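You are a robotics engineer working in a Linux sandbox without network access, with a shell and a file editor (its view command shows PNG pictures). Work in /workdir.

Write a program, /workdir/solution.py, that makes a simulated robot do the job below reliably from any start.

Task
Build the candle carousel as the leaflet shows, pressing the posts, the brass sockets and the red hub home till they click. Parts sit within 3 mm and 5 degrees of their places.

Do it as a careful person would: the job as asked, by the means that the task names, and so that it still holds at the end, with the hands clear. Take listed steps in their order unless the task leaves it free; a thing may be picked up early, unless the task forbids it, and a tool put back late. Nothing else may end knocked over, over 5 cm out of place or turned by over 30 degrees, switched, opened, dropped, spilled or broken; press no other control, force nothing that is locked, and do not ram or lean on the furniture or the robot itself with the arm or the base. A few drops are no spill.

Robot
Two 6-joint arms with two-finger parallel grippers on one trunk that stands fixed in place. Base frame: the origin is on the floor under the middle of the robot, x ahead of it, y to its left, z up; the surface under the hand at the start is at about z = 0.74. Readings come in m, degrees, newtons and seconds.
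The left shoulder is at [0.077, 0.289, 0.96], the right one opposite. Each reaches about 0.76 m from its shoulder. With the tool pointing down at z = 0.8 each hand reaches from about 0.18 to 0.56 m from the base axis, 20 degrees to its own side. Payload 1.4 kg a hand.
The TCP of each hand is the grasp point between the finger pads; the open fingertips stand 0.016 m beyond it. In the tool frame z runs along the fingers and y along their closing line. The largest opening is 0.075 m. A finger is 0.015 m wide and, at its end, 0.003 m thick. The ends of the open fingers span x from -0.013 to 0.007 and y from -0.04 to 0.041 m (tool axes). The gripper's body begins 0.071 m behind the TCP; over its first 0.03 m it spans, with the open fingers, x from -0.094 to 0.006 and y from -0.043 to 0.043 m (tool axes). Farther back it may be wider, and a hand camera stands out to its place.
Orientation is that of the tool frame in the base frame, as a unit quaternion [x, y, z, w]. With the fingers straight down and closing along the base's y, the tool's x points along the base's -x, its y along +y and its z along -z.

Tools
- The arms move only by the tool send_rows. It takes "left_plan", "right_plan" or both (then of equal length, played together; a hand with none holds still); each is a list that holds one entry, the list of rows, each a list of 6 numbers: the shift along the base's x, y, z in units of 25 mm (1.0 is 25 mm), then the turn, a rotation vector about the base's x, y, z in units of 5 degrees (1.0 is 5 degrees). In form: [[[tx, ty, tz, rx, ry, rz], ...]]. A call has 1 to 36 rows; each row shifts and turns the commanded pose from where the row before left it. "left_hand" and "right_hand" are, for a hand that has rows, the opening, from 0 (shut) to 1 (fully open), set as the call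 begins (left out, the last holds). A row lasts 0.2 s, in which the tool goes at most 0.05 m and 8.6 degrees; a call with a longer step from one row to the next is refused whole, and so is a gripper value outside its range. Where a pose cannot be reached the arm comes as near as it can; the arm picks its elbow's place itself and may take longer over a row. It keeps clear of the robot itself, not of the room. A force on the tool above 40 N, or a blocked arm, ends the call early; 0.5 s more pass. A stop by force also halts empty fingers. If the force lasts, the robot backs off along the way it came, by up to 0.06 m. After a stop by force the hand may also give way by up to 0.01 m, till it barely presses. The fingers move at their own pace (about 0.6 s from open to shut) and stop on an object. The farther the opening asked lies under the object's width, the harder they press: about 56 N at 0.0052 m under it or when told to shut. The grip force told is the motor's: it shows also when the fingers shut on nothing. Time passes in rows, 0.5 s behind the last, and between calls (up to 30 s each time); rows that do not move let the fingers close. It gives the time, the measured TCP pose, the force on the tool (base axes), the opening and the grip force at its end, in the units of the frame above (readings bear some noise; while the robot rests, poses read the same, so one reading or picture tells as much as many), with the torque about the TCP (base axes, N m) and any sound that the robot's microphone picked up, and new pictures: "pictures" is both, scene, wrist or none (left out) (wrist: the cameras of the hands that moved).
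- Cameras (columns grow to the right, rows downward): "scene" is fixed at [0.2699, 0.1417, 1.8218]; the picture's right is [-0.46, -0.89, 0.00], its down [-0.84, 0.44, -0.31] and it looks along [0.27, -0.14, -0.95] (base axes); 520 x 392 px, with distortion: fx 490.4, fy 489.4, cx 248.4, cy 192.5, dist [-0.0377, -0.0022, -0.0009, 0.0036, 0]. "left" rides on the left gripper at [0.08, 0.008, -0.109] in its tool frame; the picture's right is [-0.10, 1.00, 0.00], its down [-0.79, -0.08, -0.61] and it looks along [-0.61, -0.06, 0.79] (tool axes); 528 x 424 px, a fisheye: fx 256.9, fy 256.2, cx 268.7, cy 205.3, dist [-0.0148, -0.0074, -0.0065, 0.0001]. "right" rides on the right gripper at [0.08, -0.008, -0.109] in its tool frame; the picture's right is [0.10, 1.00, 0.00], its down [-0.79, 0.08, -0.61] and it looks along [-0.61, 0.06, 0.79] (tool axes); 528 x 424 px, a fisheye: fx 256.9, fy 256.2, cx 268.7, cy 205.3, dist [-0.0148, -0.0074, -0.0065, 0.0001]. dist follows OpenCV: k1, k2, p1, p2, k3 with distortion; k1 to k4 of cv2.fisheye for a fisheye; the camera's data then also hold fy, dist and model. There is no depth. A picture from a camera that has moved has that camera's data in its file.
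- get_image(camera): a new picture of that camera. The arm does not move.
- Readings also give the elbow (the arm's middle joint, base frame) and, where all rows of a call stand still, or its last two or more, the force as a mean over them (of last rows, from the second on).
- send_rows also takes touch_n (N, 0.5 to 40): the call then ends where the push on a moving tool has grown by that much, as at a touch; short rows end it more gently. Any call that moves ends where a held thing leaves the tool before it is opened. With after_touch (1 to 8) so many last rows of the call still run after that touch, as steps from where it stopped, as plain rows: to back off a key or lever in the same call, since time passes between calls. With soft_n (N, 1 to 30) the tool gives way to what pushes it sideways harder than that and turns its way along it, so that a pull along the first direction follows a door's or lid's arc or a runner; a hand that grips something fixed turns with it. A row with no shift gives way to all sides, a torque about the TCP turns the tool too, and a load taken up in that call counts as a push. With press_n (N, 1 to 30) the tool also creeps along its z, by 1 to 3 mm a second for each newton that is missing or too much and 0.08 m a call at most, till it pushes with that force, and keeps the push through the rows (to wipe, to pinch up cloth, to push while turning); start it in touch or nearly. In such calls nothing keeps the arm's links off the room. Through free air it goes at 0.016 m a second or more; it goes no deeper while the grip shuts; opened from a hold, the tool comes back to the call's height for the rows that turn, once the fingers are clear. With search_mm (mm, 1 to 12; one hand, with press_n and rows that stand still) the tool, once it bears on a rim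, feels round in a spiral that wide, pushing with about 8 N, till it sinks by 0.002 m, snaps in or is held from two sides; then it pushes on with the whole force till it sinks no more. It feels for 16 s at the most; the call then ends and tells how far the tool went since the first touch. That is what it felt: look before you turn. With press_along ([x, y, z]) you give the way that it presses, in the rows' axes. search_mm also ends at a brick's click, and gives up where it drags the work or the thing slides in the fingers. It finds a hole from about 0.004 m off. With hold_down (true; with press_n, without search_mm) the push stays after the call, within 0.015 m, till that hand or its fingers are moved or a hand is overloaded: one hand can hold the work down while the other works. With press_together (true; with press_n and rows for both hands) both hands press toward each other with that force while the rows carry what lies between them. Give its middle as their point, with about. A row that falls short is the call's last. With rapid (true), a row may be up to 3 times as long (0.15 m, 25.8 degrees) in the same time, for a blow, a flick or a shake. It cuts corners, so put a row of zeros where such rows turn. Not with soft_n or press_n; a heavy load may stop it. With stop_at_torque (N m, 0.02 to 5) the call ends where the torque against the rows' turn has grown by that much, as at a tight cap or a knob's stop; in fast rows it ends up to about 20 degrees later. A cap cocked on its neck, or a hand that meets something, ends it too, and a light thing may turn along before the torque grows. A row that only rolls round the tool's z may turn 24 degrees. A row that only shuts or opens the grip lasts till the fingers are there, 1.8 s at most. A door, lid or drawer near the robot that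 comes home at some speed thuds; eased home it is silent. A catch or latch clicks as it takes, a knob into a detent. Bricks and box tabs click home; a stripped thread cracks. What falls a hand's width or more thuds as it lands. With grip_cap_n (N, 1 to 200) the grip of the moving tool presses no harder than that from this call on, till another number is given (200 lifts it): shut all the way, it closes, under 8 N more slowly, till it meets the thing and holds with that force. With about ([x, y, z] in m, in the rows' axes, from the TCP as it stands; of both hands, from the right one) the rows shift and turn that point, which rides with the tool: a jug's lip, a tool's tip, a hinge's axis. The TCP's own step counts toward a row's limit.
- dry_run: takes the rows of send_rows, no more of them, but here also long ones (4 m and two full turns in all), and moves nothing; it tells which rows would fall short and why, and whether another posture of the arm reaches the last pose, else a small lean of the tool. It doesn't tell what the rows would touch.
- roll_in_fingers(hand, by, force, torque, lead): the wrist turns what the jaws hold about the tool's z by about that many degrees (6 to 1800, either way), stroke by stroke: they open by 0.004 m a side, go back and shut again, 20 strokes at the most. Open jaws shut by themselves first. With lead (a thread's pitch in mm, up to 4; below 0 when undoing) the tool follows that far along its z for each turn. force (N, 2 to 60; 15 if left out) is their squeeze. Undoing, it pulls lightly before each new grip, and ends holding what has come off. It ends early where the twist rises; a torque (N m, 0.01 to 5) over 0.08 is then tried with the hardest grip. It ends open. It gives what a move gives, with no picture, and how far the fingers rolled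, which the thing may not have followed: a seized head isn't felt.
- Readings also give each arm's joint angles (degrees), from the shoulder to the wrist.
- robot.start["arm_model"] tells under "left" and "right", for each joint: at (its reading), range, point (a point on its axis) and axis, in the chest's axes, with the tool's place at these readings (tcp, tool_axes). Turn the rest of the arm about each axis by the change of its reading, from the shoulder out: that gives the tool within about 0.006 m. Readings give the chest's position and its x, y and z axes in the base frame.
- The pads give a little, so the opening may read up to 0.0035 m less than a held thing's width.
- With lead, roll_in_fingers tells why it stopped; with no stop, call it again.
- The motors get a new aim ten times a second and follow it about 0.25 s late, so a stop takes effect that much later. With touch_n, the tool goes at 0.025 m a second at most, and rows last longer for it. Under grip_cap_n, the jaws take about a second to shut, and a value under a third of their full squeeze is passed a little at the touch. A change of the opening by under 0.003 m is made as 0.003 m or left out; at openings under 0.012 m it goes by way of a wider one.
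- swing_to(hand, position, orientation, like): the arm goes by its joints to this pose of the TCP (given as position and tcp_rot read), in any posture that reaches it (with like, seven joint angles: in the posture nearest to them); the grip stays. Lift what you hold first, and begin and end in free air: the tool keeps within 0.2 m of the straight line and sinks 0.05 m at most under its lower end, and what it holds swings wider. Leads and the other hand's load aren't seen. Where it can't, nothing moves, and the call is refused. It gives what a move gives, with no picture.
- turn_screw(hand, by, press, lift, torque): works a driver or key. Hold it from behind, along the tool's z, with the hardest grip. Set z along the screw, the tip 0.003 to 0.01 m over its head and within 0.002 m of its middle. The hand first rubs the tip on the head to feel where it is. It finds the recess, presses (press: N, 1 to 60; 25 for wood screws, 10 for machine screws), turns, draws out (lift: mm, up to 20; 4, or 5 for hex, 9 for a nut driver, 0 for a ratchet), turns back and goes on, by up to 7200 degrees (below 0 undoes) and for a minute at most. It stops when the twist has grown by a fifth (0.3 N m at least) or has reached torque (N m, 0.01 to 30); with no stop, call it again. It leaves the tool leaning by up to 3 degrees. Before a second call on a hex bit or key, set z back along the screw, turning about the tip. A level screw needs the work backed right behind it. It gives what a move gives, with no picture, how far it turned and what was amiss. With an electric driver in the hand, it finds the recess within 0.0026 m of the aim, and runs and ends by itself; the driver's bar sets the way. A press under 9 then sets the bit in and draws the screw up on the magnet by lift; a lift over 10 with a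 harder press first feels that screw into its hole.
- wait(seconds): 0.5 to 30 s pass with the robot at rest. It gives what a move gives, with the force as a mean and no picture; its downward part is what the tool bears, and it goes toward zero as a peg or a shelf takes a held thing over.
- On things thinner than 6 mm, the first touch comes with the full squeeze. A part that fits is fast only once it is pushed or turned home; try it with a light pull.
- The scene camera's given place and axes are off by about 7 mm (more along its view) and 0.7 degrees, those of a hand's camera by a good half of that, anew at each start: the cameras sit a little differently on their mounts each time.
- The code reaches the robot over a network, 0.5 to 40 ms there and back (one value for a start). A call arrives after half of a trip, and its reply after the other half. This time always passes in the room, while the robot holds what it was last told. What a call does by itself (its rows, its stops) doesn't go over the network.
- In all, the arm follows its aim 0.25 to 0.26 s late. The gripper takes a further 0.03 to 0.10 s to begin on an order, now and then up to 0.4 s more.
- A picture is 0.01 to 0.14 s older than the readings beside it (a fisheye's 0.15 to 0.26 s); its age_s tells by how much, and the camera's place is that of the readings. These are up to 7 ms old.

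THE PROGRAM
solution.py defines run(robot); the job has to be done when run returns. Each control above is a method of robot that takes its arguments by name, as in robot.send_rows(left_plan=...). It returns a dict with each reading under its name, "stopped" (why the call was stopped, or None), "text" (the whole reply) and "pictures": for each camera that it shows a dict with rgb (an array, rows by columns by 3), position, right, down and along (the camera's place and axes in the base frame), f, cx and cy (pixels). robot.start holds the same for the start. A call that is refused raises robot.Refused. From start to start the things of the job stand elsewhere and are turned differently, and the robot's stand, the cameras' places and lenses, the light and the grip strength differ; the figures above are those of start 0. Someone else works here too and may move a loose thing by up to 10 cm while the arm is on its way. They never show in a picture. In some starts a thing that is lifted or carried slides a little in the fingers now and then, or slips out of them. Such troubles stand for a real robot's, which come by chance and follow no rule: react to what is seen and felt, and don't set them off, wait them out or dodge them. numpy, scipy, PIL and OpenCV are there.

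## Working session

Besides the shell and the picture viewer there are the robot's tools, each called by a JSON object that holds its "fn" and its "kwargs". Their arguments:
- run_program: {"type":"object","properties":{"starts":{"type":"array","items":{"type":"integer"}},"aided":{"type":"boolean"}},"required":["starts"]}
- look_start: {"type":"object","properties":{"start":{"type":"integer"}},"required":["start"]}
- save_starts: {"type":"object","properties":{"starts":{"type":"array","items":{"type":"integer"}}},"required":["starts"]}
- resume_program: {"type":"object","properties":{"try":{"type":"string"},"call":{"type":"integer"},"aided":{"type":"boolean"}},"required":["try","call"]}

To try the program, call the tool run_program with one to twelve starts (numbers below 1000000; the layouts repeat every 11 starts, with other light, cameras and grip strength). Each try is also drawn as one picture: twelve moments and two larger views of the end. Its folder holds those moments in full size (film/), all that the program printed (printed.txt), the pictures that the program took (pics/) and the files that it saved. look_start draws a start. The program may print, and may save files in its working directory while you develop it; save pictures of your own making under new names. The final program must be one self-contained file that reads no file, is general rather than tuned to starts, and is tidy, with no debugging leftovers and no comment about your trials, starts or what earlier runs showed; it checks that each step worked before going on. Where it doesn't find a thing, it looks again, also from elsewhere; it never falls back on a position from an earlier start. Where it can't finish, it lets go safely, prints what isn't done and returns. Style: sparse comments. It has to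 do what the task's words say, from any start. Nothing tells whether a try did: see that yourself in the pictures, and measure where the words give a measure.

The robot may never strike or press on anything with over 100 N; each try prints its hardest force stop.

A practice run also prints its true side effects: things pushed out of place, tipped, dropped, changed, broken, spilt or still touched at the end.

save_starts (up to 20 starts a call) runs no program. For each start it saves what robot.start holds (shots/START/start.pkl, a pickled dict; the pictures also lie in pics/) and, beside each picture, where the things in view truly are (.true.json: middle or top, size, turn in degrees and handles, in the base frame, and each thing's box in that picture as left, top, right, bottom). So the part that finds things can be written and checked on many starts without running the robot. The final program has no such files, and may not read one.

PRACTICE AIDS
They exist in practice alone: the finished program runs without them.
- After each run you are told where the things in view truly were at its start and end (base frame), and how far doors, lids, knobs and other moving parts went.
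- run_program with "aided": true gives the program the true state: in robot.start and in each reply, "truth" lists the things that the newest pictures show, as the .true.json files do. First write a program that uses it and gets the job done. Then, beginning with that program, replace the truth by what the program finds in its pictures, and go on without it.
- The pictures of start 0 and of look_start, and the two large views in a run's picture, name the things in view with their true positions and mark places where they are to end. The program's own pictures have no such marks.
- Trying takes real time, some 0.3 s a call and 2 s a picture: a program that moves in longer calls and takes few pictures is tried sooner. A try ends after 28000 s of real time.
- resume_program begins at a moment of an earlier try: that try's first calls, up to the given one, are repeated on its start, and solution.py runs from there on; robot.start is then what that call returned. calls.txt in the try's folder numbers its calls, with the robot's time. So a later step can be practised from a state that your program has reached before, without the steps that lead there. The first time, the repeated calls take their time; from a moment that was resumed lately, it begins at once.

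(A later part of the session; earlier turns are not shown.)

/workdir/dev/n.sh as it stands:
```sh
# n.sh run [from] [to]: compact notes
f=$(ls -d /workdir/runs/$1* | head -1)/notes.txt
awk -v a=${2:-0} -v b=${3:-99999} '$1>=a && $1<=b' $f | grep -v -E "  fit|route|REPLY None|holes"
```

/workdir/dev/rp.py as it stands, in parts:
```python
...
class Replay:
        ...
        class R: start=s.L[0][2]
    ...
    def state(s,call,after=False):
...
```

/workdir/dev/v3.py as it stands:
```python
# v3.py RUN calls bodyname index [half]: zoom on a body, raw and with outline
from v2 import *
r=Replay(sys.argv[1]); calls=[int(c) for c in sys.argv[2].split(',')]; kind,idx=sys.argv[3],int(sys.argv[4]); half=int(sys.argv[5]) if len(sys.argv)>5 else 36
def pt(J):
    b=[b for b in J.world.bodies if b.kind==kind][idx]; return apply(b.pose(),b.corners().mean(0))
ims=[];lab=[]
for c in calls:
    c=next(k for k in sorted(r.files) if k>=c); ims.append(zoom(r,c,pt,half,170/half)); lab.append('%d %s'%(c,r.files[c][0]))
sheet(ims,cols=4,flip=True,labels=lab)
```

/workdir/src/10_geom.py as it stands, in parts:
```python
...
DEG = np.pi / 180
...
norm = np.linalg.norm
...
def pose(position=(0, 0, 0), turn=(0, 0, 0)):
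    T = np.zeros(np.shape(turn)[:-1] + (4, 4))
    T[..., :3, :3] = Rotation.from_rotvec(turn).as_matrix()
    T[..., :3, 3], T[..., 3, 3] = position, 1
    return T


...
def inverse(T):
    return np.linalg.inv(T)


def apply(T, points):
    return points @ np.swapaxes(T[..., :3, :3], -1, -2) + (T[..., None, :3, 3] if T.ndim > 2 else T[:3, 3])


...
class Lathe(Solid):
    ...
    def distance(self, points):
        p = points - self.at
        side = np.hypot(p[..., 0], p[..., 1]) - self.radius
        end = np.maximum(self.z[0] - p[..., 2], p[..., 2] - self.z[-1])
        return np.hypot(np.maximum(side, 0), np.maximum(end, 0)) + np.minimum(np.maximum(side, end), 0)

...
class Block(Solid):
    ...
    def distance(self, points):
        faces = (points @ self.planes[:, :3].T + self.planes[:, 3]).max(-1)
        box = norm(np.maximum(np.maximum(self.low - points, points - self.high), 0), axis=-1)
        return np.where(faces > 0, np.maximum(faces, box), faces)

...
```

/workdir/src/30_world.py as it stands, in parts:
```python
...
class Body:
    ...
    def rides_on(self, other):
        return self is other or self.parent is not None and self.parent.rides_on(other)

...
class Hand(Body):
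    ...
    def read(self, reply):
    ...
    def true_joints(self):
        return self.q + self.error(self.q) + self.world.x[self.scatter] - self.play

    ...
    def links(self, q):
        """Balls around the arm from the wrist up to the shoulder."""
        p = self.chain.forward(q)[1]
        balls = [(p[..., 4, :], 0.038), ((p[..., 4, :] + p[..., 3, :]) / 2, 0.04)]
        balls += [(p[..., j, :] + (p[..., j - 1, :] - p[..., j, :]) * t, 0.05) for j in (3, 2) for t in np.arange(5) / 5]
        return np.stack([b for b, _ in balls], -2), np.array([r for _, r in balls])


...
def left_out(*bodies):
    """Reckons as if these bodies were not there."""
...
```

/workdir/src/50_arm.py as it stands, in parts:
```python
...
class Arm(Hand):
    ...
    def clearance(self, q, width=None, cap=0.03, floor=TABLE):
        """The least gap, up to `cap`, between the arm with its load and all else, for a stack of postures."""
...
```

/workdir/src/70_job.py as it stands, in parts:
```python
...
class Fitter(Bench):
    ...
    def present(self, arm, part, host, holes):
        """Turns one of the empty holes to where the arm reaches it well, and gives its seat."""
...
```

View /workdir/view/a.png

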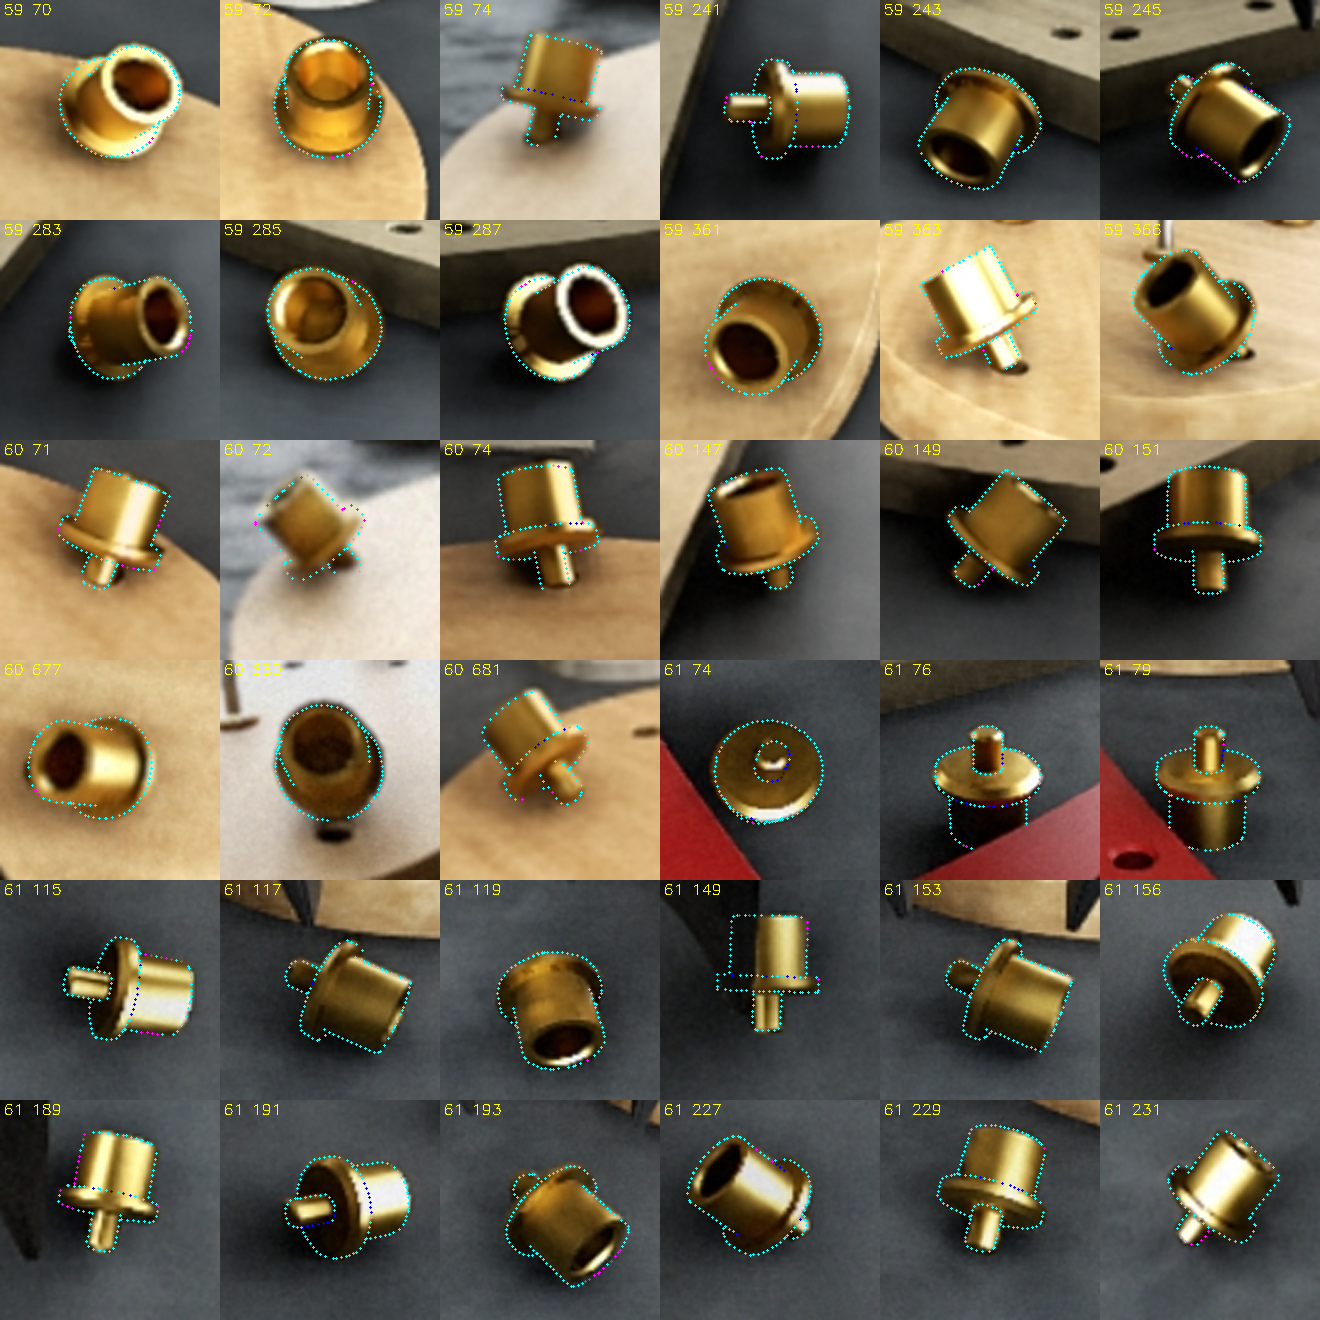

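```bash
cd /workdir/dev; export OMP_NUM_THREADS=1; sh n.sh 030_start60 151 215 | grep -v -E "guess|withdraw" | cut -c1-110 | head -32; echo; sh n.sh 030_start59 74 210 | grep -v -E "guess|withdraw|hover" | cut -c1-110| head -50; echo;  sh n.sh 030_start59 386 425 | grep -v -E "guess" | cut -c1-110| head -20; sh n.sh 030_start61 119 139 | grep -v -E "guess" | cut -c1-110; python3 v3.py 030_start60 160,167,176,177,190,196,714,716 socket 1 44; cp ../view/a.png ../view/b.png; python3 v3.py 030_start61 125,127,131,166,170,97,104,216 socket 0 44
```

```text
151 discovered True 5.57 table [503.9 -383.4 748.9] [0.55 -0.53 0.65]
151 plan socket 23 4 14.6
163 grip miss [0.34 -0.59 0.44 0.35 -0.57 0.03]
165 width 0.019
167 in hand [0.3 -0.1 -1.6 0.1 -1.1 -0.0] 0.876
167 aim [15.2] -0.774
167 outlook left 3.18 60
174 hover [-0.3 -2.2 -3.3 -1.0 1.3 -0.4] 1.5
180 hover [-1.4 -0.2 -2.6 -1.2 2.1 -0.0] 1.03
181 aligned [0.0 -0.3 0.7 -1.1 1.8 -0.2] -1.98
182 dip [-0.1 -0.3 2.4 -1.0 1.8 -0.3]
186 hover [0.7 -1.1 -5.5 1.0 -0.7 0.1] 2.34
190 hover [-2.6 -1.1 -7.7 0.4 0.3 0.5] 1.1
193 hover [-2.3 -2.6 -7.7 -0.0 0.4 0.2] 0.622
196 aligned [0.30 0.33 0.70 0.79 -0.35 0.32] -6.65
197 dip [0.2 0.2 1.9 0.8 -0.4 0.3]
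201 hover [0.0 -1.1 -3.9 0.4 -0.3 0.0] 1.48
205 hover [-1.7 0.7 -3.4 0.2 0.2 0.5] 1.1
207 aligned [0.37 0.59 0.70 0.33 -0.23 0.21] -2.72
208 dip [-0.1 0.1 2.2 0.3 -0.2 0.2]
212 hover [0.8 -0.6 -3.3 -0.4 -0.0 -0.2] 2.55
215 hover [-2.7 -2.3 -5.2 -0.8 0.6 0.1] 0.708

74 discovered True 6.32 table [555.0 -24.8 769.9] [-0.12 -0.52 0.84]
74 plan socket 6 4 10.9
93 grip miss [0.76 0.11 -0.33 -0.06 -0.17 0.04]
95 width 0.0192
97 in hand [1.8 0.1 0.5 0.3 -2.8 -0.0] 0.796
97 aim [10.4] -0.487
97 outlook left 2.55 46
107 shifted socket 0.291 0.652
116 aligned [-0.20 -0.13 0.70 -1.19 0.17 -0.10] -5.77
117 dip [0.7 0.3 1.7 -1.1 -0.0 -0.1]
118 wiggle [0.5 -0.4 2.3 -1.2 -0.1 -0.2]
119 push 19 [551.8 -23.2 791.9] False
119 pushed [0.8 0.1 2.9 -1.2 -0.2 -0.1]
120 push 27 [551.9 -23.2 790.9] False
120 pushed [0.7 0.1 3.9 -1.3 -0.2 -0.2]
121 down [0.4 -0.2 -5.7 -0.6 -0.2 -0.0]
122 push 19 [552.2 -22.6 791.1] False
123 push 25 [552.5 -22.8 791.0] False
124 REPLY stopped in row 19 (right hand): the arm was blocked; the commanded pose is now the measured one {'st
125 push 30 [551.6 -23.3 790.2] False
126 REPLY stopped in row 17 (right hand): the arm was blocked; the commanded pose is now the measured one {'st
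127 push 35 [551.7 -22.9 790.0] False
127 seated [1.3 0.3 -5.8 -0.4 -0.9 -0.0] [-1.1 -0.3 3.6 1.0 -0.7 -0.6]
127 TROUBLE the socket does not go home
134 aim [7.0] -0.517
134 outlook left 3.23 43
140 shifted socket 0.542 0.639
143 shifted socket 0.479 0.829
147 shifted socket 0.553 0.686
150 shifted socket 0.464 0.85
156 aligned [0.12 -0.15 0.70 1.46 -0.89 -0.51] -5.17
157 dip [-2.9 -1.2 0.5 1.3 -0.3 -0.5]
158 wiggle [-3.5 -1.5 -0.6 1.2 -0.2 -0.5]
183 aligned [0.12 0.59 0.70 0.66 -0.16 -0.41] -3.28
184 dip [-2.2 -0.5 0.5 0.5 0.2 -0.5]
185 wiggle [-6.4 -2.2 -3.8 0.2 0.9 -0.5]
199 aligned [-0.99 -1.23 0.70 0.06 -0.66 -0.71] -0.33
200 dip [0.3 -0.3 3.7 0.2 -0.9 -0.8]
201 down [-0.9 -0.3 -9.7 -0.3 0.3 -0.5]
202 push 19 [552.5 -27.2 785.7] True
202 seated [-1.0 -0.3 -1.6 -0.1 0.1 -0.5] [-0.8 -0.4 4.1 -1.1 -10.6 -2.0]
207 placed socket [0.3 0.0 0.8 1.8 1.1 0.0] 0.771 [550.6 -28.1 764.5]
207 STEP 1 socket cpu 132 wall 516
207 plan socket 0 11.3 11.2

386 width 0.0189
388 in hand [-0.50 0.38 -0.21 0.45 0.66 0.02] 0.868
388 aim [11.1] -0.484
388 outlook left 2.55 58
389 TROUBLE the left arm fell short: the arm would meet the other arm
394 withdraw [-0.0 -0.0 4.0]
395 aim [10.9] -0.484
395 outlook left 2.71 60
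396 TROUBLE the left arm fell short: the arm would meet the other arm
401 aim [10.8] -0.485
401 outlook left 2.78 56
403 TROUBLE the left arm fell short: the arm would meet the other arm
408 withdraw [-12.8 25.2 28.3]
409 aim [10.8] -0.485
409 outlook left 2.74 60
411 TROUBLE the left arm fell short: the arm would meet the other arm
416 withdraw [-12.8 27.1 -0.0]
417 aim [10.8] -0.485
417 outlook left 2.85 55
418 TROUBLE the left arm fell short: the arm would meet the other arm
119 discovered True 4.53 table [336.2 -154.2 754.3] [0.53 -0.81 -0.23]
119 plan socket 32 0.161 6.4
119 plan socket 1 9.75 10.7
119 plan socket 32 0.161 4.53
119 withdraw [-0.0 -0.0 20.0]
135 grip miss [-0.1 -0.6 -14.3 -0.0 -1.7 -0.0]
137 width 0
139 TROUBLE the socket was not gripped
```

View /workdir/view/b.png

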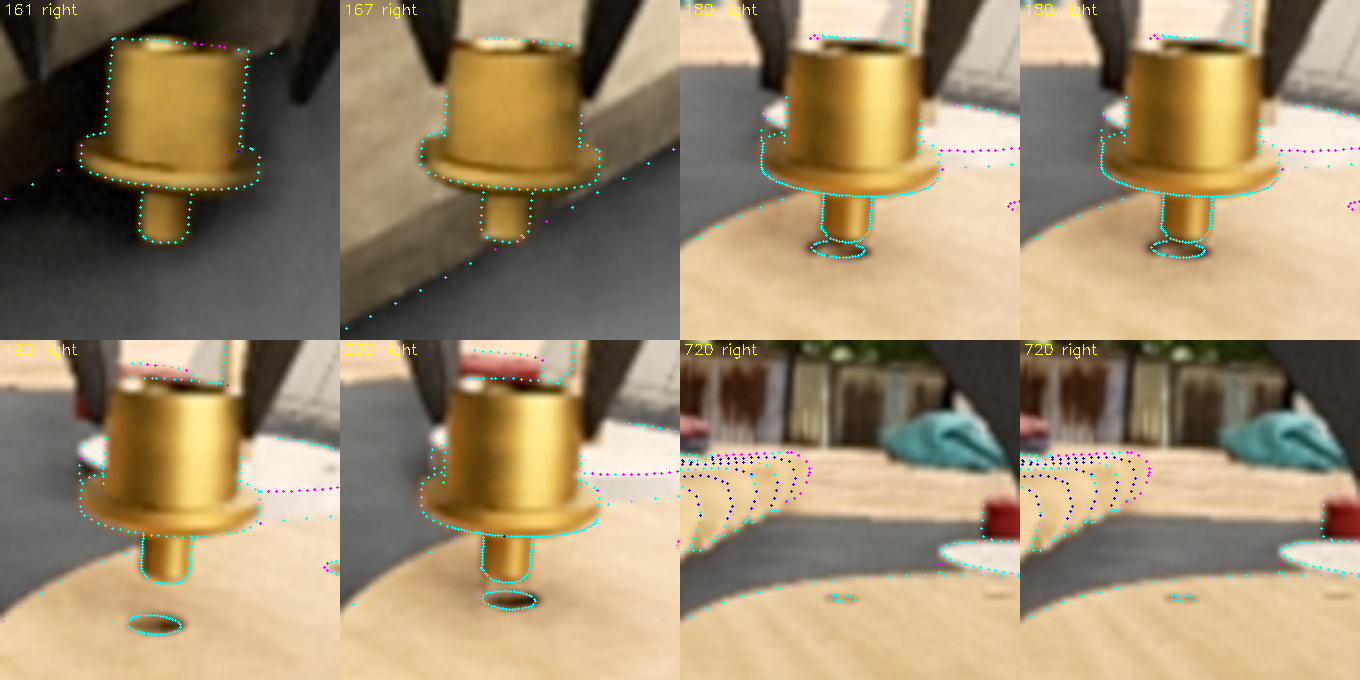

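```bash
cd /workdir/dev; export OMP_NUM_THREADS=1; cat t14.py; python3 t14.py 030_start61 126 136 right | cut -c1-200; cat > /tmp/t.py <<'E'
from rp import *
r=Replay('030_start59'); J=r.job; L,R=J.arms['left'],J.arms['right']
for c in (389,396,403,411,418):
    r.state(c); rep=r.L[c][2]; L.read(rep); R.read(rep)
    rest=[b for b in J.world.bodies if not b.rides_on(L) and not b.rides_on(R)]
    with left_out(*rest): g=L.clearance(L.true_joints()[None],floor=0,cap=0.2)
    bl,rl=L.links(L.true_joints()); br,rr=R.links(R.true_joints())
    print(c,g,(norm(bl[:,None]-br,axis=-1)-rl[:,None]-rr).min(), L.pose()[:3,3],R.pose()[:3,3],L.camera.pose()[:3,3],R.camera.pose()[:3,3],L.q/DEG,R.q/DEG, re.findall(r'\(row[^)]*\)',rep['text'])[:1])
E
PYTHONPATH=.:$PYTHONPATH python3 /tmp/t.py; grep -l "meet the other arm" ../runs/*/notes.txt
```

```text
from rp import *
r=Replay(sys.argv[1]); a,b=int(sys.argv[2]),int(sys.argv[3]); side=sys.argv[4]
np.set_printoptions(precision=1,suppress=True,linewidth=200)
for i in range(a,b+1):
    n,k,rep=r.L[i]
    if side+'_plan' in k:
        rows=np.array(k[side+'_plan'][0]); print(i,len(rows),'rows',rows.sum(0)*[25,25,25,5,5,5],'pos',np.array(rep[side+'_position'])*1000,'q',np.array(rep[side+'_joint angles'])[[0,1,3,4,5,6]],'F',rep[side+'_contact_force'],'t',rep['clock'], rep.get('stopped') or '')
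    elif n=='get_image': print(i,k,rep.get('clock'), [(c,p.get('age_s')) for c,p in rep['pictures'].items()])
126 {'camera': 'right'} None [('right', 0.161)]
127 6 rows [ -0.8  -0.4 -21.2   0.7   0.6  -0. ] pos [ 347.4 -171.8  766.5] q [ 3.2 56.8 91.9 62.2 60.9 54.4] F [-6.1, 0.5, 9.0] t 361.9 
128 {'camera': 'right'} None [('right', 0.176)]
129 3 rows [-4.  -1.  14.  -2.   1.2  0.1] pos [ 347.7 -171.3  768. ] q [ 3.2 57.3 90.8 63.7 60.9 54.5] F [2.8, 0.3, 2.9] t 363.3 
130 3 rows [-1.4  0.4  1.5  0.1  1.1  0.3] pos [ 347.4 -171.2  768. ] q [ 3.3 57.4 90.8 63.7 60.9 54.4] F [-3.3, -0.1, 3.9] t 364.5 
131 5 rows [-0.2  0.2 -0.   0.   0.1  0. ] pos [ 347.2 -171.3  768. ] q [ 3.3 57.4 90.7 63.8 61.  54.4] F [-1.7, 1.8, 3.0] t 366.0 
132 5 rows [-0.2  0.1  0.2  0.   0.1  0. ] pos [ 347.2 -171.7  768.1] q [ 3.2 57.4 90.7 63.8 61.  54.2] F [0.7, 0.8, 2.7] t 367.6 
133 3 rows [ 0.5 -0.3  0.  -0.1  0.  -0.2] pos [ 347.  -171.3  768.1] q [ 3.4 57.4 90.7 63.9 61.1 54.3] F [2.8, -0.1, 2.6] t 368.7 
134 5 rows [-0.8  0.7  0.1 -0.   0.2  0. ] pos [ 346.7 -171.2  768. ] q [ 3.4 57.4 90.7 63.9 61.1 54.3] F [-1.1, 1.1, 3.3] t 370.3 
135 3 rows [ 0.2  0.1  0.1  0.2 -0.2  0.3] pos [ 346.9 -171.6  768. ] q [ 3.3 57.5 90.6 64.1 61.1 54.2] F [-2.2, 1.5, 3.2] t 371.4 
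136 1 rows [ 1.   0.3  4.6  0.1  0.2 -0.4] pos [ 347.1 -171.8  768.3] q [ 3.3 57.4 90.6 64.1 61.1 54.2] F [-0.1, 0.1, 0.7] t 372.2 
389 [0.04] 0.1401910517778012 [0.39 0.1  0.91] [ 0.38 -0.09  0.82] [0.32 0.22 0.94] [ 0.41 -0.12  0.95] [ 24.34   4.44 122.6   15.58  65.29 -26.1 ] [ 47.16  27.69 116.04  26.63 108.82 -99.49] ['(row 25: the arm would meet the other arm; short by 0.007 m and 1.0 degrees)']
396 [0.04] 0.13475521696294976 [0.39 0.09 0.9 ] [ 0.38 -0.09  0.82] [0.33 0.21 0.94] [ 0.41 -0.12  0.95] [ 24.92   5.75 122.01  13.89  64.6  -26.8 ] [ 47.21  26.89 115.93  27.73 108.8  -99.49] ['(row 2: the arm would meet the other arm; short by 0.012 m and 2.0 degrees)']
403 [0.] 0.08737644495836605 [0.33 0.04 0.89] [ 0.38 -0.09  0.82] [0.29 0.17 0.91] [ 0.41 -0.12  0.95] [ 35.76  -1.27 137.46  -3.73  62.43 -25.51] [ 47.24  26.85 116.09  27.67 108.77 -99.51] ['(row 6: the arm would meet the other arm; short by 0.007 m and 0.0 degrees)']
411 [0.01] 0.08969293620922175 [0.33 0.05 0.88] [ 0.38 -0.09  0.82] [0.3  0.18 0.9 ] [ 0.41 -0.12  0.95] [ 33.92   0.23 137.94  -4.28  59.69 -28.  ] [ 47.28  26.85 116.21  27.69 108.8  -99.5 ] ['(row 13: the arm would meet the other arm; short by 0.01 m and 0.0 degrees)']
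418 [0.01] 0.09181669609261736 [0.34 0.04 0.88] [ 0.38 -0.09  0.82] [0.31 0.18 0.89] [ 0.41 -0.12  0.95] [ 32.26   2.08 137.91  -7.09  56.81 -29.9 ] [ 47.33  26.84 116.19  27.68 108.78 -99.51] ['(row 3: the arm would meet the other arm; short by 0.016 m and 1.0 degrees)']
../runs/030_start59/notes.txt
```

```bash
cd /workdir/dev; export OMP_NUM_THREADS=1; cat > t51.py <<'E'
# t51.py RUN side calls: nearest things to the hand
from rp import *
r=Replay(sys.argv[1]); J=r.job; a=J.arms[sys.argv[2]]
for c in map(int,sys.argv[3].split(',')):
    r.state(c); rep=next(r.L[i][2] for i in range(c,0,-1) if 'left_width' in r.L[i][2]); a.read(rep); a.other.read(rep); out=[]
    T=a.pose(); print(c,'tcp',T[:3,3]*1000,'z axis',T[:3,2],'x axis',T[:3,0],'w',a.width)
    for b in [a,*a.fingers]:
        for i,s in enumerate(b.solids):
            p=apply(b.pose(),s.balls[:,:3]); k=p[:,2].argmin(); out.append(((p[k,2]-.74)*1000,b.kind,i,'table',apply(inverse(T),p[k])*1000))
            for o in J.world.bodies:
                if o.present() and not o.rides_on(a):
                    for t in o.solids:
                        if t.hides: d=t.distance(apply(inverse(o.pose()),p))-s.balls[:,3]; out.append((d.min()*1000,b.kind,i,o.kind,apply(inverse(T),p[d.argmin()])*1000))
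    for o in sorted(out,key=lambda o:o[0])[:6]: print('   %.1f'%o[0],*o[1:])
E
python3 t51.py 030_start61 right 128,168; sh n.sh 030_start61 156 179 | grep -v -E "guess" | cut -c1-110;  python3 t14.py 030_start61 164 169 right | cut -c1-200
```

```text
128 tcp [ 350.97 -174.48  771.16] z axis [-0.48  0.48 -0.73] x axis [-0.34  0.67  0.66] w 0.0365
   3.6 finger 0 socket [-8.   18.25 16.  ]
   6.0 finger 2 bar [-94.   -21.25 -62.  ]
   7.1 finger 0 socket [ -8.   -18.25  16.  ]
   7.5 finger 2 table [-94.    42.25 -62.  ]
   10.8 finger 0 table [-8.   21.25 16.  ]
   12.0 hand 0 bar [-94.  -17.2 -71. ]
168 tcp [ 343.01 -179.1   770.94] z axis [-0.55  0.42 -0.73] x axis [-0.4   0.63  0.66] w 0.0371
   5.7 finger 0 socket [-8.   18.55 16.  ]
   6.0 finger 2 bar [-94.   -21.55 -62.  ]
   6.1 finger 2 table [-94.    42.55 -62.  ]
   7.1 finger 0 socket [ -8.   -18.55  16.  ]
   10.2 finger 0 table [-8.   21.55 16.  ]
   11.8 hand 0 bar [-94.  -17.2 -71. ]
156 discovered True 4.93 table [324.0 -160.2 753.4] [0.59 -0.79 -0.20]
156 plan socket 32 4 6.13
156 withdraw [-7.2 -8.0 16.8]
175 grip miss [-2.2 -0.1 -14.1 -0.7 -0.1 0.6]
177 width 0
179 TROUBLE the socket was not gripped
164 {'camera': 'right'} None [('right', 0.177)]
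165 5 rows [-3.5 -4.7  7.9 -1.6  1.6 -0.8] pos [ 334.3 -173.3  771.4] q [ 4.3 58.1 89.8 67.1 62.8 49.1] F [5.2, 0.3, -2.9] t 467.9 
166 4 rows [-0.1  0.9 -0.8  0.5  0.9 -0.4] pos [ 336.9 -177.3  776.1] q [ 4.4 56.5 89.8 67.1 64.4 48.1] F [-3.0, -0.5, 1.4] t 469.2 
167 7 rows [  1.6  -1.3 -32.6  -2.5  -0.7   1.3] pos [ 337.9 -175.7  765.6] q [ 4.6 58.7 88.7 66.9 64.6 49.8] F [-5.5, 0.2, 9.4] t 471.2 
168 {'camera': 'right'} None [('right', 0.155)]
169 3 rows [ 0.1  0.3 20.1  0.8  0.8 -1.2] pos [ 338.2 -176.4  766.7] q [ 4.4 58.7 88.5 67.2 64.6 49.9] F [1.3, 0.3, 4.4] t 472.6 
```

```bash
cd /workdir; wc -l src/*.py; cat src/10_geom.py src/20_parts.py
```

```text
   221 src/10_geom.py
    64 src/20_parts.py
   248 src/30_world.py
   323 src/40_see.py
   362 src/50_arm.py
   319 src/60_bench.py
   423 src/70_job.py
   310 src/80_run.py
  2270 total
"""Builds the candle carousel.

A Kalman filter holds the arms' errors, the cameras' mounts and the pose of every part; it is
updated by matching the parts' outlines to the pictures. One arm works while the other watches.
"""
import re
from contextlib import contextmanager, suppress
from itertools import product

import cv2
import numpy as np
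from scipy.sparse.csgraph import dijkstra
from scipy.spatial import ConvexHull
from scipy.spatial.transform import Rotation

MM = 0.001
DEG = np.pi / 180
TABLE = 0.74
UP = np.array([0.0, 0.0, 1.0])
RANDOM = np.random.default_rng(0)
norm = np.linalg.norm


# ---------------------------------------------------------------- poses

def pose(position=(0, 0, 0), turn=(0, 0, 0)):
    T = np.zeros(np.shape(turn)[:-1] + (4, 4))
    T[..., :3, :3] = Rotation.from_rotvec(turn).as_matrix()
    T[..., :3, 3], T[..., 3, 3] = position, 1
    return T


def place(x=0.0, y=0.0, z=0.0, yaw=0.0):
    """A pose from millimetres and degrees."""
    return pose(np.array([x, y, z]) * MM, UP * yaw * DEG)


DOWN = pose(turn=(0, np.pi, 0))


def inverse(T):
    return np.linalg.inv(T)


def apply(T, points):
    return points @ np.swapaxes(T[..., :3, :3], -1, -2) + (T[..., None, :3, 3] if T.ndim > 2 else T[:3, 3])


def shifted(T, shift):
    T = T.copy()
    T[..., :3, 3] += shift
    return T


def turn_between(A, B):
    """The rotation vector, in base axes, that takes pose A to pose B."""
    return Rotation.from_matrix(B[..., :3, :3] @ np.swapaxes(A[..., :3, :3], -1, -2)).as_rotvec()


def adjoint(T):
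    R = T[:3, :3]
    return np.block([[R, np.cross(T[:3, 3], R.T).T], [np.zeros((3, 3)), R]])


def unit(v):
    return v / (norm(v, axis=-1, keepdims=True) + 1e-12)


def heading(v):
    return np.arctan2(v[1], v[0])


def wrap(angle, period=2 * np.pi):
    return (angle + period / 2) % period - period / 2


def ramp(x, low, high):
    return np.clip((x - low) / (high - low), 0, 1)


def spread(mm_xy, mm_z, deg_tilt, deg_yaw):
    return np.array([mm_xy * MM, mm_xy * MM, mm_z * MM, deg_tilt * DEG, deg_tilt * DEG, deg_yaw * DEG])


# ---------------------------------------------------------------- solids

class Solid:
    """Mesh edges (ends and the two face normals) for outlines, and balls for clearance."""
    hides = True

    def finish(self, colour, edges, balls):
        self.colour = colour
        self.a, self.b, self.n0, self.n1 = (np.array(e, float) for e in zip(*edges))
        self.balls = np.array(balls, float).reshape(-1, 4)
        ends = np.vstack([self.a, self.b])
        self.low, self.high = ends.min(0), ends.max(0)
        self.middle, self.size = (self.low + self.high) / 2, norm(self.high - self.low) / 2

    def outline(self, eye):
        view = eye - self.a
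        return ((view * self.n0).sum(1) > 0) != ((view * self.n1).sum(1) > 0)


class Lathe(Solid):
    """A body of revolution about z; the profile lists (radius, height) in mm from the bottom up."""

    def __init__(self, colour, profile, at=(0, 0)):
        profile = np.array(profile, float) * MM
        self.at = np.array([*at, 0.0]) * MM
        self.r, self.z = profile[:, 0], profile[:, 1] + 1e-7 * np.arange(len(profile))
        self.radius = self.r.max()
        sides = int(np.clip(self.radius / MM * 1.5, 24, 120))
        step = 2 * np.pi / sides
        closed = np.vstack([[0, profile[0, 1] - 1e-9], profile, [0, profile[-1, 1] + 1e-9]])
        along = unit(np.diff(closed, axis=0))
        normals = np.c_[along[:, 1], -along[:, 0]]

        def swept(rz, angle):
            return np.array([rz[0] * np.cos(angle), rz[0] * np.sin(angle), rz[1]])

        edges = []
        for t in np.arange(sides) * step:
            for i, p in enumerate(profile):
                before, after = normals[i], normals[i + 1]
                if p[0] > 0 and before[0] * after[1] > before[1] * after[0]:
                    edges.append((swept(p, t) + self.at, swept(p, t + step) + self.at,
                                  swept(before, t + step / 2), swept(after, t + step / 2)))
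                if i + 1 < len(profile):
                    edges.append((swept(p, t) + self.at, swept(profile[i + 1], t) + self.at,
                                  swept(after, t - step / 2), swept(after, t + step / 2)))
        if self.radius < 15 * MM:
            heights = np.linspace(self.z[0], self.z[-1], int((self.z[-1] - self.z[0]) / (5 * MM)) + 2)
            balls = [[*self.at[:2], z, min(np.interp(z, self.z, self.r), z - self.z[0], self.z[-1] - z)]
                     for z in heights]
        else:
            angles = np.arange(0, 2 * np.pi, 8 * MM / self.radius)
            balls = [[*(swept((self.radius, self.z[-1]), t) + self.at), 0] for t in angles]
        self.finish(colour, edges, balls)

    def distance(self, points):
        p = points - self.at
        side = np.hypot(p[..., 0], p[..., 1]) - self.radius
        end = np.maximum(self.z[0] - p[..., 2], p[..., 2] - self.z[-1])
        return np.hypot(np.maximum(side, 0), np.maximum(end, 0)) + np.minimum(np.maximum(side, end), 0)

    def hit(self, eye, rays, margin):
        """How far along each ray the solid begins."""
        with np.errstate(divide='ignore', invalid='ignore'):
            t0, t1 = (self.low - margin - eye) / rays, (self.high + margin - eye) / rays
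        near, far = np.maximum(np.minimum(t0, t1).max(1), 0), np.maximum(t0, t1).min(1)
        depth = np.full(len(rays), np.inf)
        k = np.flatnonzero(near < far)
        t = near[k, None] + (far - near)[k, None] * np.linspace(0.002, 0.998, 24)
        p = eye - self.at + rays[k, None] * t[..., None]
        inside = np.hypot(p[..., 0], p[..., 1]) < np.interp(p[..., 2], self.z, self.r) + margin
        depth[k] = np.where(inside, t, np.inf).min(1)
        return depth


class Block(Solid):
    """The convex hull of corners given in mm."""

    def __init__(self, colour, corners):
        hull = ConvexHull(np.array(corners, float) * MM)
        self.planes = np.unique(hull.equations.round(7), axis=0)
        edges, balls = [], []
        for i, face in enumerate(hull.simplices):
            for k, j in enumerate(hull.neighbors[i]):
                n0, n1 = hull.equations[i, :3], hull.equations[j, :3]
                if j > i and n0 @ n1 < 0.99999:
                    a, b = hull.points[np.delete(face, k)]
                    edges.append((a, b, n0, n1))
                    balls += list(np.linspace(a, b, int(norm(b - a) / (9 * MM)) + 2))
        balls = np.array(balls)
        balls = balls[np.unique(np.round(balls / (4 * MM)), axis=0, return_index=True)[1]]
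        self.finish(colour, edges, np.c_[balls, np.zeros(len(balls))])

    def distance(self, points):
        faces = (points @ self.planes[:, :3].T + self.planes[:, 3]).max(-1)
        box = norm(np.maximum(np.maximum(self.low - points, points - self.high), 0), axis=-1)
        return np.where(faces > 0, np.maximum(faces, box), faces)

    def hit(self, eye, rays, margin):
        rate = rays @ self.planes[:, :3].T + 1e-12
        t = (margin - self.planes[:, :3] @ eye - self.planes[:, 3]) / rate
        near, far = np.where(rate < 0, t, 0).max(1), np.where(rate > 0, t, np.inf).min(1)
        return np.where(near < far, near, np.inf)


class Hole(Solid):
    """The dark mouth of a hole in a level face."""
    hides = False

    def __init__(self, at, radius, sides=20):
        angles = at[3] * DEG + (np.arange(sides + 1) + 0.5) * 2 * np.pi / sides
        out = np.c_[np.cos(angles), np.sin(angles), 0 * angles]
        rim = (np.array(at[:3]) + out * radius / np.cos(np.pi / sides)) * MM
        out = (out[1:] + out[:-1]) * 1e-3
        self.finish('hole', list(zip(rim[:-1], rim[1:], out + UP, out - UP)), [])

    def outline(self, eye):
        return unit(eye - self.a)[:, 2] > 0.2


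def box(colour, xs, ys, zs, corner=0.0, bevel=0.0):
    """A box with its upright edges rounded by `corner` and its level edges cut by `bevel`."""
    angles = np.array([0, 30, 60, 90]) * DEG if corner else [0]
    levels = {(zs[0], bevel), (zs[0] + bevel, 0), (zs[1] - bevel, 0), (zs[1], bevel)}
    return Block(colour, [(x + sx * ((corner - cut) * np.cos(t) - corner), y + sy * ((corner - cut) * np.sin(t) - corner), z)
                          for x, sx in zip(xs, (-1, 1)) for y, sy in zip(ys, (-1, 1))
                          for z, cut in sorted(levels) for t in angles])


def disc(colour, radius, height, bevel):
    return Lathe(colour, [(radius - bevel, 0), (radius, bevel), (radius, height - bevel), (radius - bevel, height)])


def polar(radius, angle, z):
    return radius * np.cos(angle * DEG), radius * np.sin(angle * DEG), z, angle


# ---------------------------------------------------------------- the kit, in mm

BASE_TOP = 22
POST_HOLES = [(0, 78, BASE_TOP, 0), (0, -78, BASE_TOP, 0)]
SOCKET_HOLES = [polar(90, a, BASE_TOP + 0.4) for a in (0, 125, -125)]
TREE_HOLES = [polar(37.1, a, 10.4) for a in (0, 120, 240)]
VANE_HOLES = [polar(19, a, 24) for a in range(0, 360, 60)]
TRAY_PLACES = {'post': [(26, y, 20) for y in (50, 100)], 'candle': [(26, y, 6.4) for y in (0, -50, -100)],
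               'tree': [(-26, y, 20) for y in (125, 75, 25)], 'socket': [(-26, y, 20) for y in (-25, -75, -125)]}
RACK_PLACES = [(0, 45 * (i - 2.5), 26.2) for i in range(6)]


def vane_solids():
    c, s = np.cos(35 * DEG), np.sin(35 * DEG)
    blade = [(x, side * w * c - t * s, 6 + side * w * s + t * c)
             for x, w in ((36, 9), (87, 21.7), (96.5, 18.7), (101.5, 8)) for side in (-1, 1) for t in (-1.4, 1.4)]
    return [box('wood', (-4.2, 42.2), (-5, 5), (0, 12)), Block('wood', blade), box('wood', (-4, 4), (-4, 4), (-17, 0))]


def kit_shapes():
    """Each part's origin lies on its axis, where it comes to rest on the part beneath it."""
    return {
        'base': [disc('wood', 112, BASE_TOP, 0.5), Lathe('brass', [(8.8, BASE_TOP), (8.8, 25.8)]),
                 *[Hole(h, 5.25) for h in POST_HOLES], *[Hole(h, 4.1) for h in SOCKET_HOLES]],
        'pin': [Lathe(None, [(2.5, 0), (2.5, 20), (0.8, 24)])],
        'tray': [box('wood', (-46, 46), (-145, 145), (0, 20), 4.5, 0.6)],
        'rack': [box('wood', (-48.5, 9.5), (-135, 135), (0, 26), 4.5, 0.8)],
        'post': [Lathe('wood', [(3.6, -13.3), (4.85, -11.8), (4.85, 0)]),
                 Lathe('wood', [(9.3, 0), (9.3, 12), (7.3, 15.2), (9.5, 22), (7.45, 30.3), (7.45, 121), (8.2, 122.6),
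                                (8.2, 130.8)]),
                 Lathe('wood', [(3.85, 130.8), (3.85, 143.3), (2, 147)])],
        'turntable': [Lathe('rim', [(51.5, 0), (52, 0.5), (52, 6)]), Lathe('white', [(52, 10), (52, 10.4)]),
                      Lathe('wood', [(9.8, 10.4), (9.8, 30.2), (6.9, 34.2)]),
                      Lathe('wood', [(3.5, 34.2), (3.5, 166.5), (1.4, 169.6)]), *[Hole(h, 4.4) for h in TREE_HOLES]],
        'tree': [Lathe('wood', [(2.9, -7.5), (4, -6.3), (4, 0), (6.35, 0), (6.35, 6.3)]),
                 Lathe('green', [(11.7, 6.3), (11.7, 15.1), (7.5, 20.9), (9.2, 22.7), (9.2, 30), (5.5, 36),
                                 (6.8, 37.7), (6.8, 42.1), (0.3, 54.5)])],
        'bar': [box('red', (-13, 13), (-94.5, 94.5), (0, 12), 6, 1), Hole((0, 0, 12, 0), 5),
                *[Hole((0, y, 12, 0), 4.4) for y in (-78, 78)]],
        'socket': [Lathe('brass', [(2.8, -10.6), (3.75, -9.3), (3.75, 0)]),
                   Lathe('brass', [(13.5, 0), (13.5, 3.8), (10.25, 3.8), (10.25, 19.3)])],
        'candle': [Lathe('red', [(6.9, 0), (6.9, 61.1), (2, 68.4)]), Lathe(None, [(0.7, 68), (0.7, 71)])],
        'hub': [disc('red', 29, 24, 0.8), *[Hole(h, 4.4, 4) for h in VANE_HOLES]],
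        'vane': vane_solids(),
    }


# Slices of a finger: z, x of its far edge, y of its inner and outer face.
FINGER = [(16, -8, 0, 3), (-3, -20, 0, 6.5), (-25, -37, 1, 12), (-42, -54, 2, 17), (-62, -94, 3, 24), (-71, -94, 3, 24)]


def finger_solids(side):
    return [Block(None, [(x, side * y, z) for z, far, *ys in FINGER[i:j] for x in (far, 7) for y in ys])
            for i, j in ((0, 2), (1, 4), (3, 6))]


def hand_solids(camera):
    x, y, z = camera / MM
    return [box(None, (-94, 6), (-43, 43), (-101, -71)), Lathe(None, [(32, -190), (32, -101)], (-44, 0)),
            Block(None, [(x + a, y + b, z + c) for a, c in ((-11, -8), (11, 8), (25, -10), (3, -26)) for b in (-13, 13)]),
            Block(None, [(a, b + y * (a > 0), c + d) for a, c in ((-14, -135), (x + 8, z - 10))
                         for b in (-8, 8) for d in (-8, 8)])]
```

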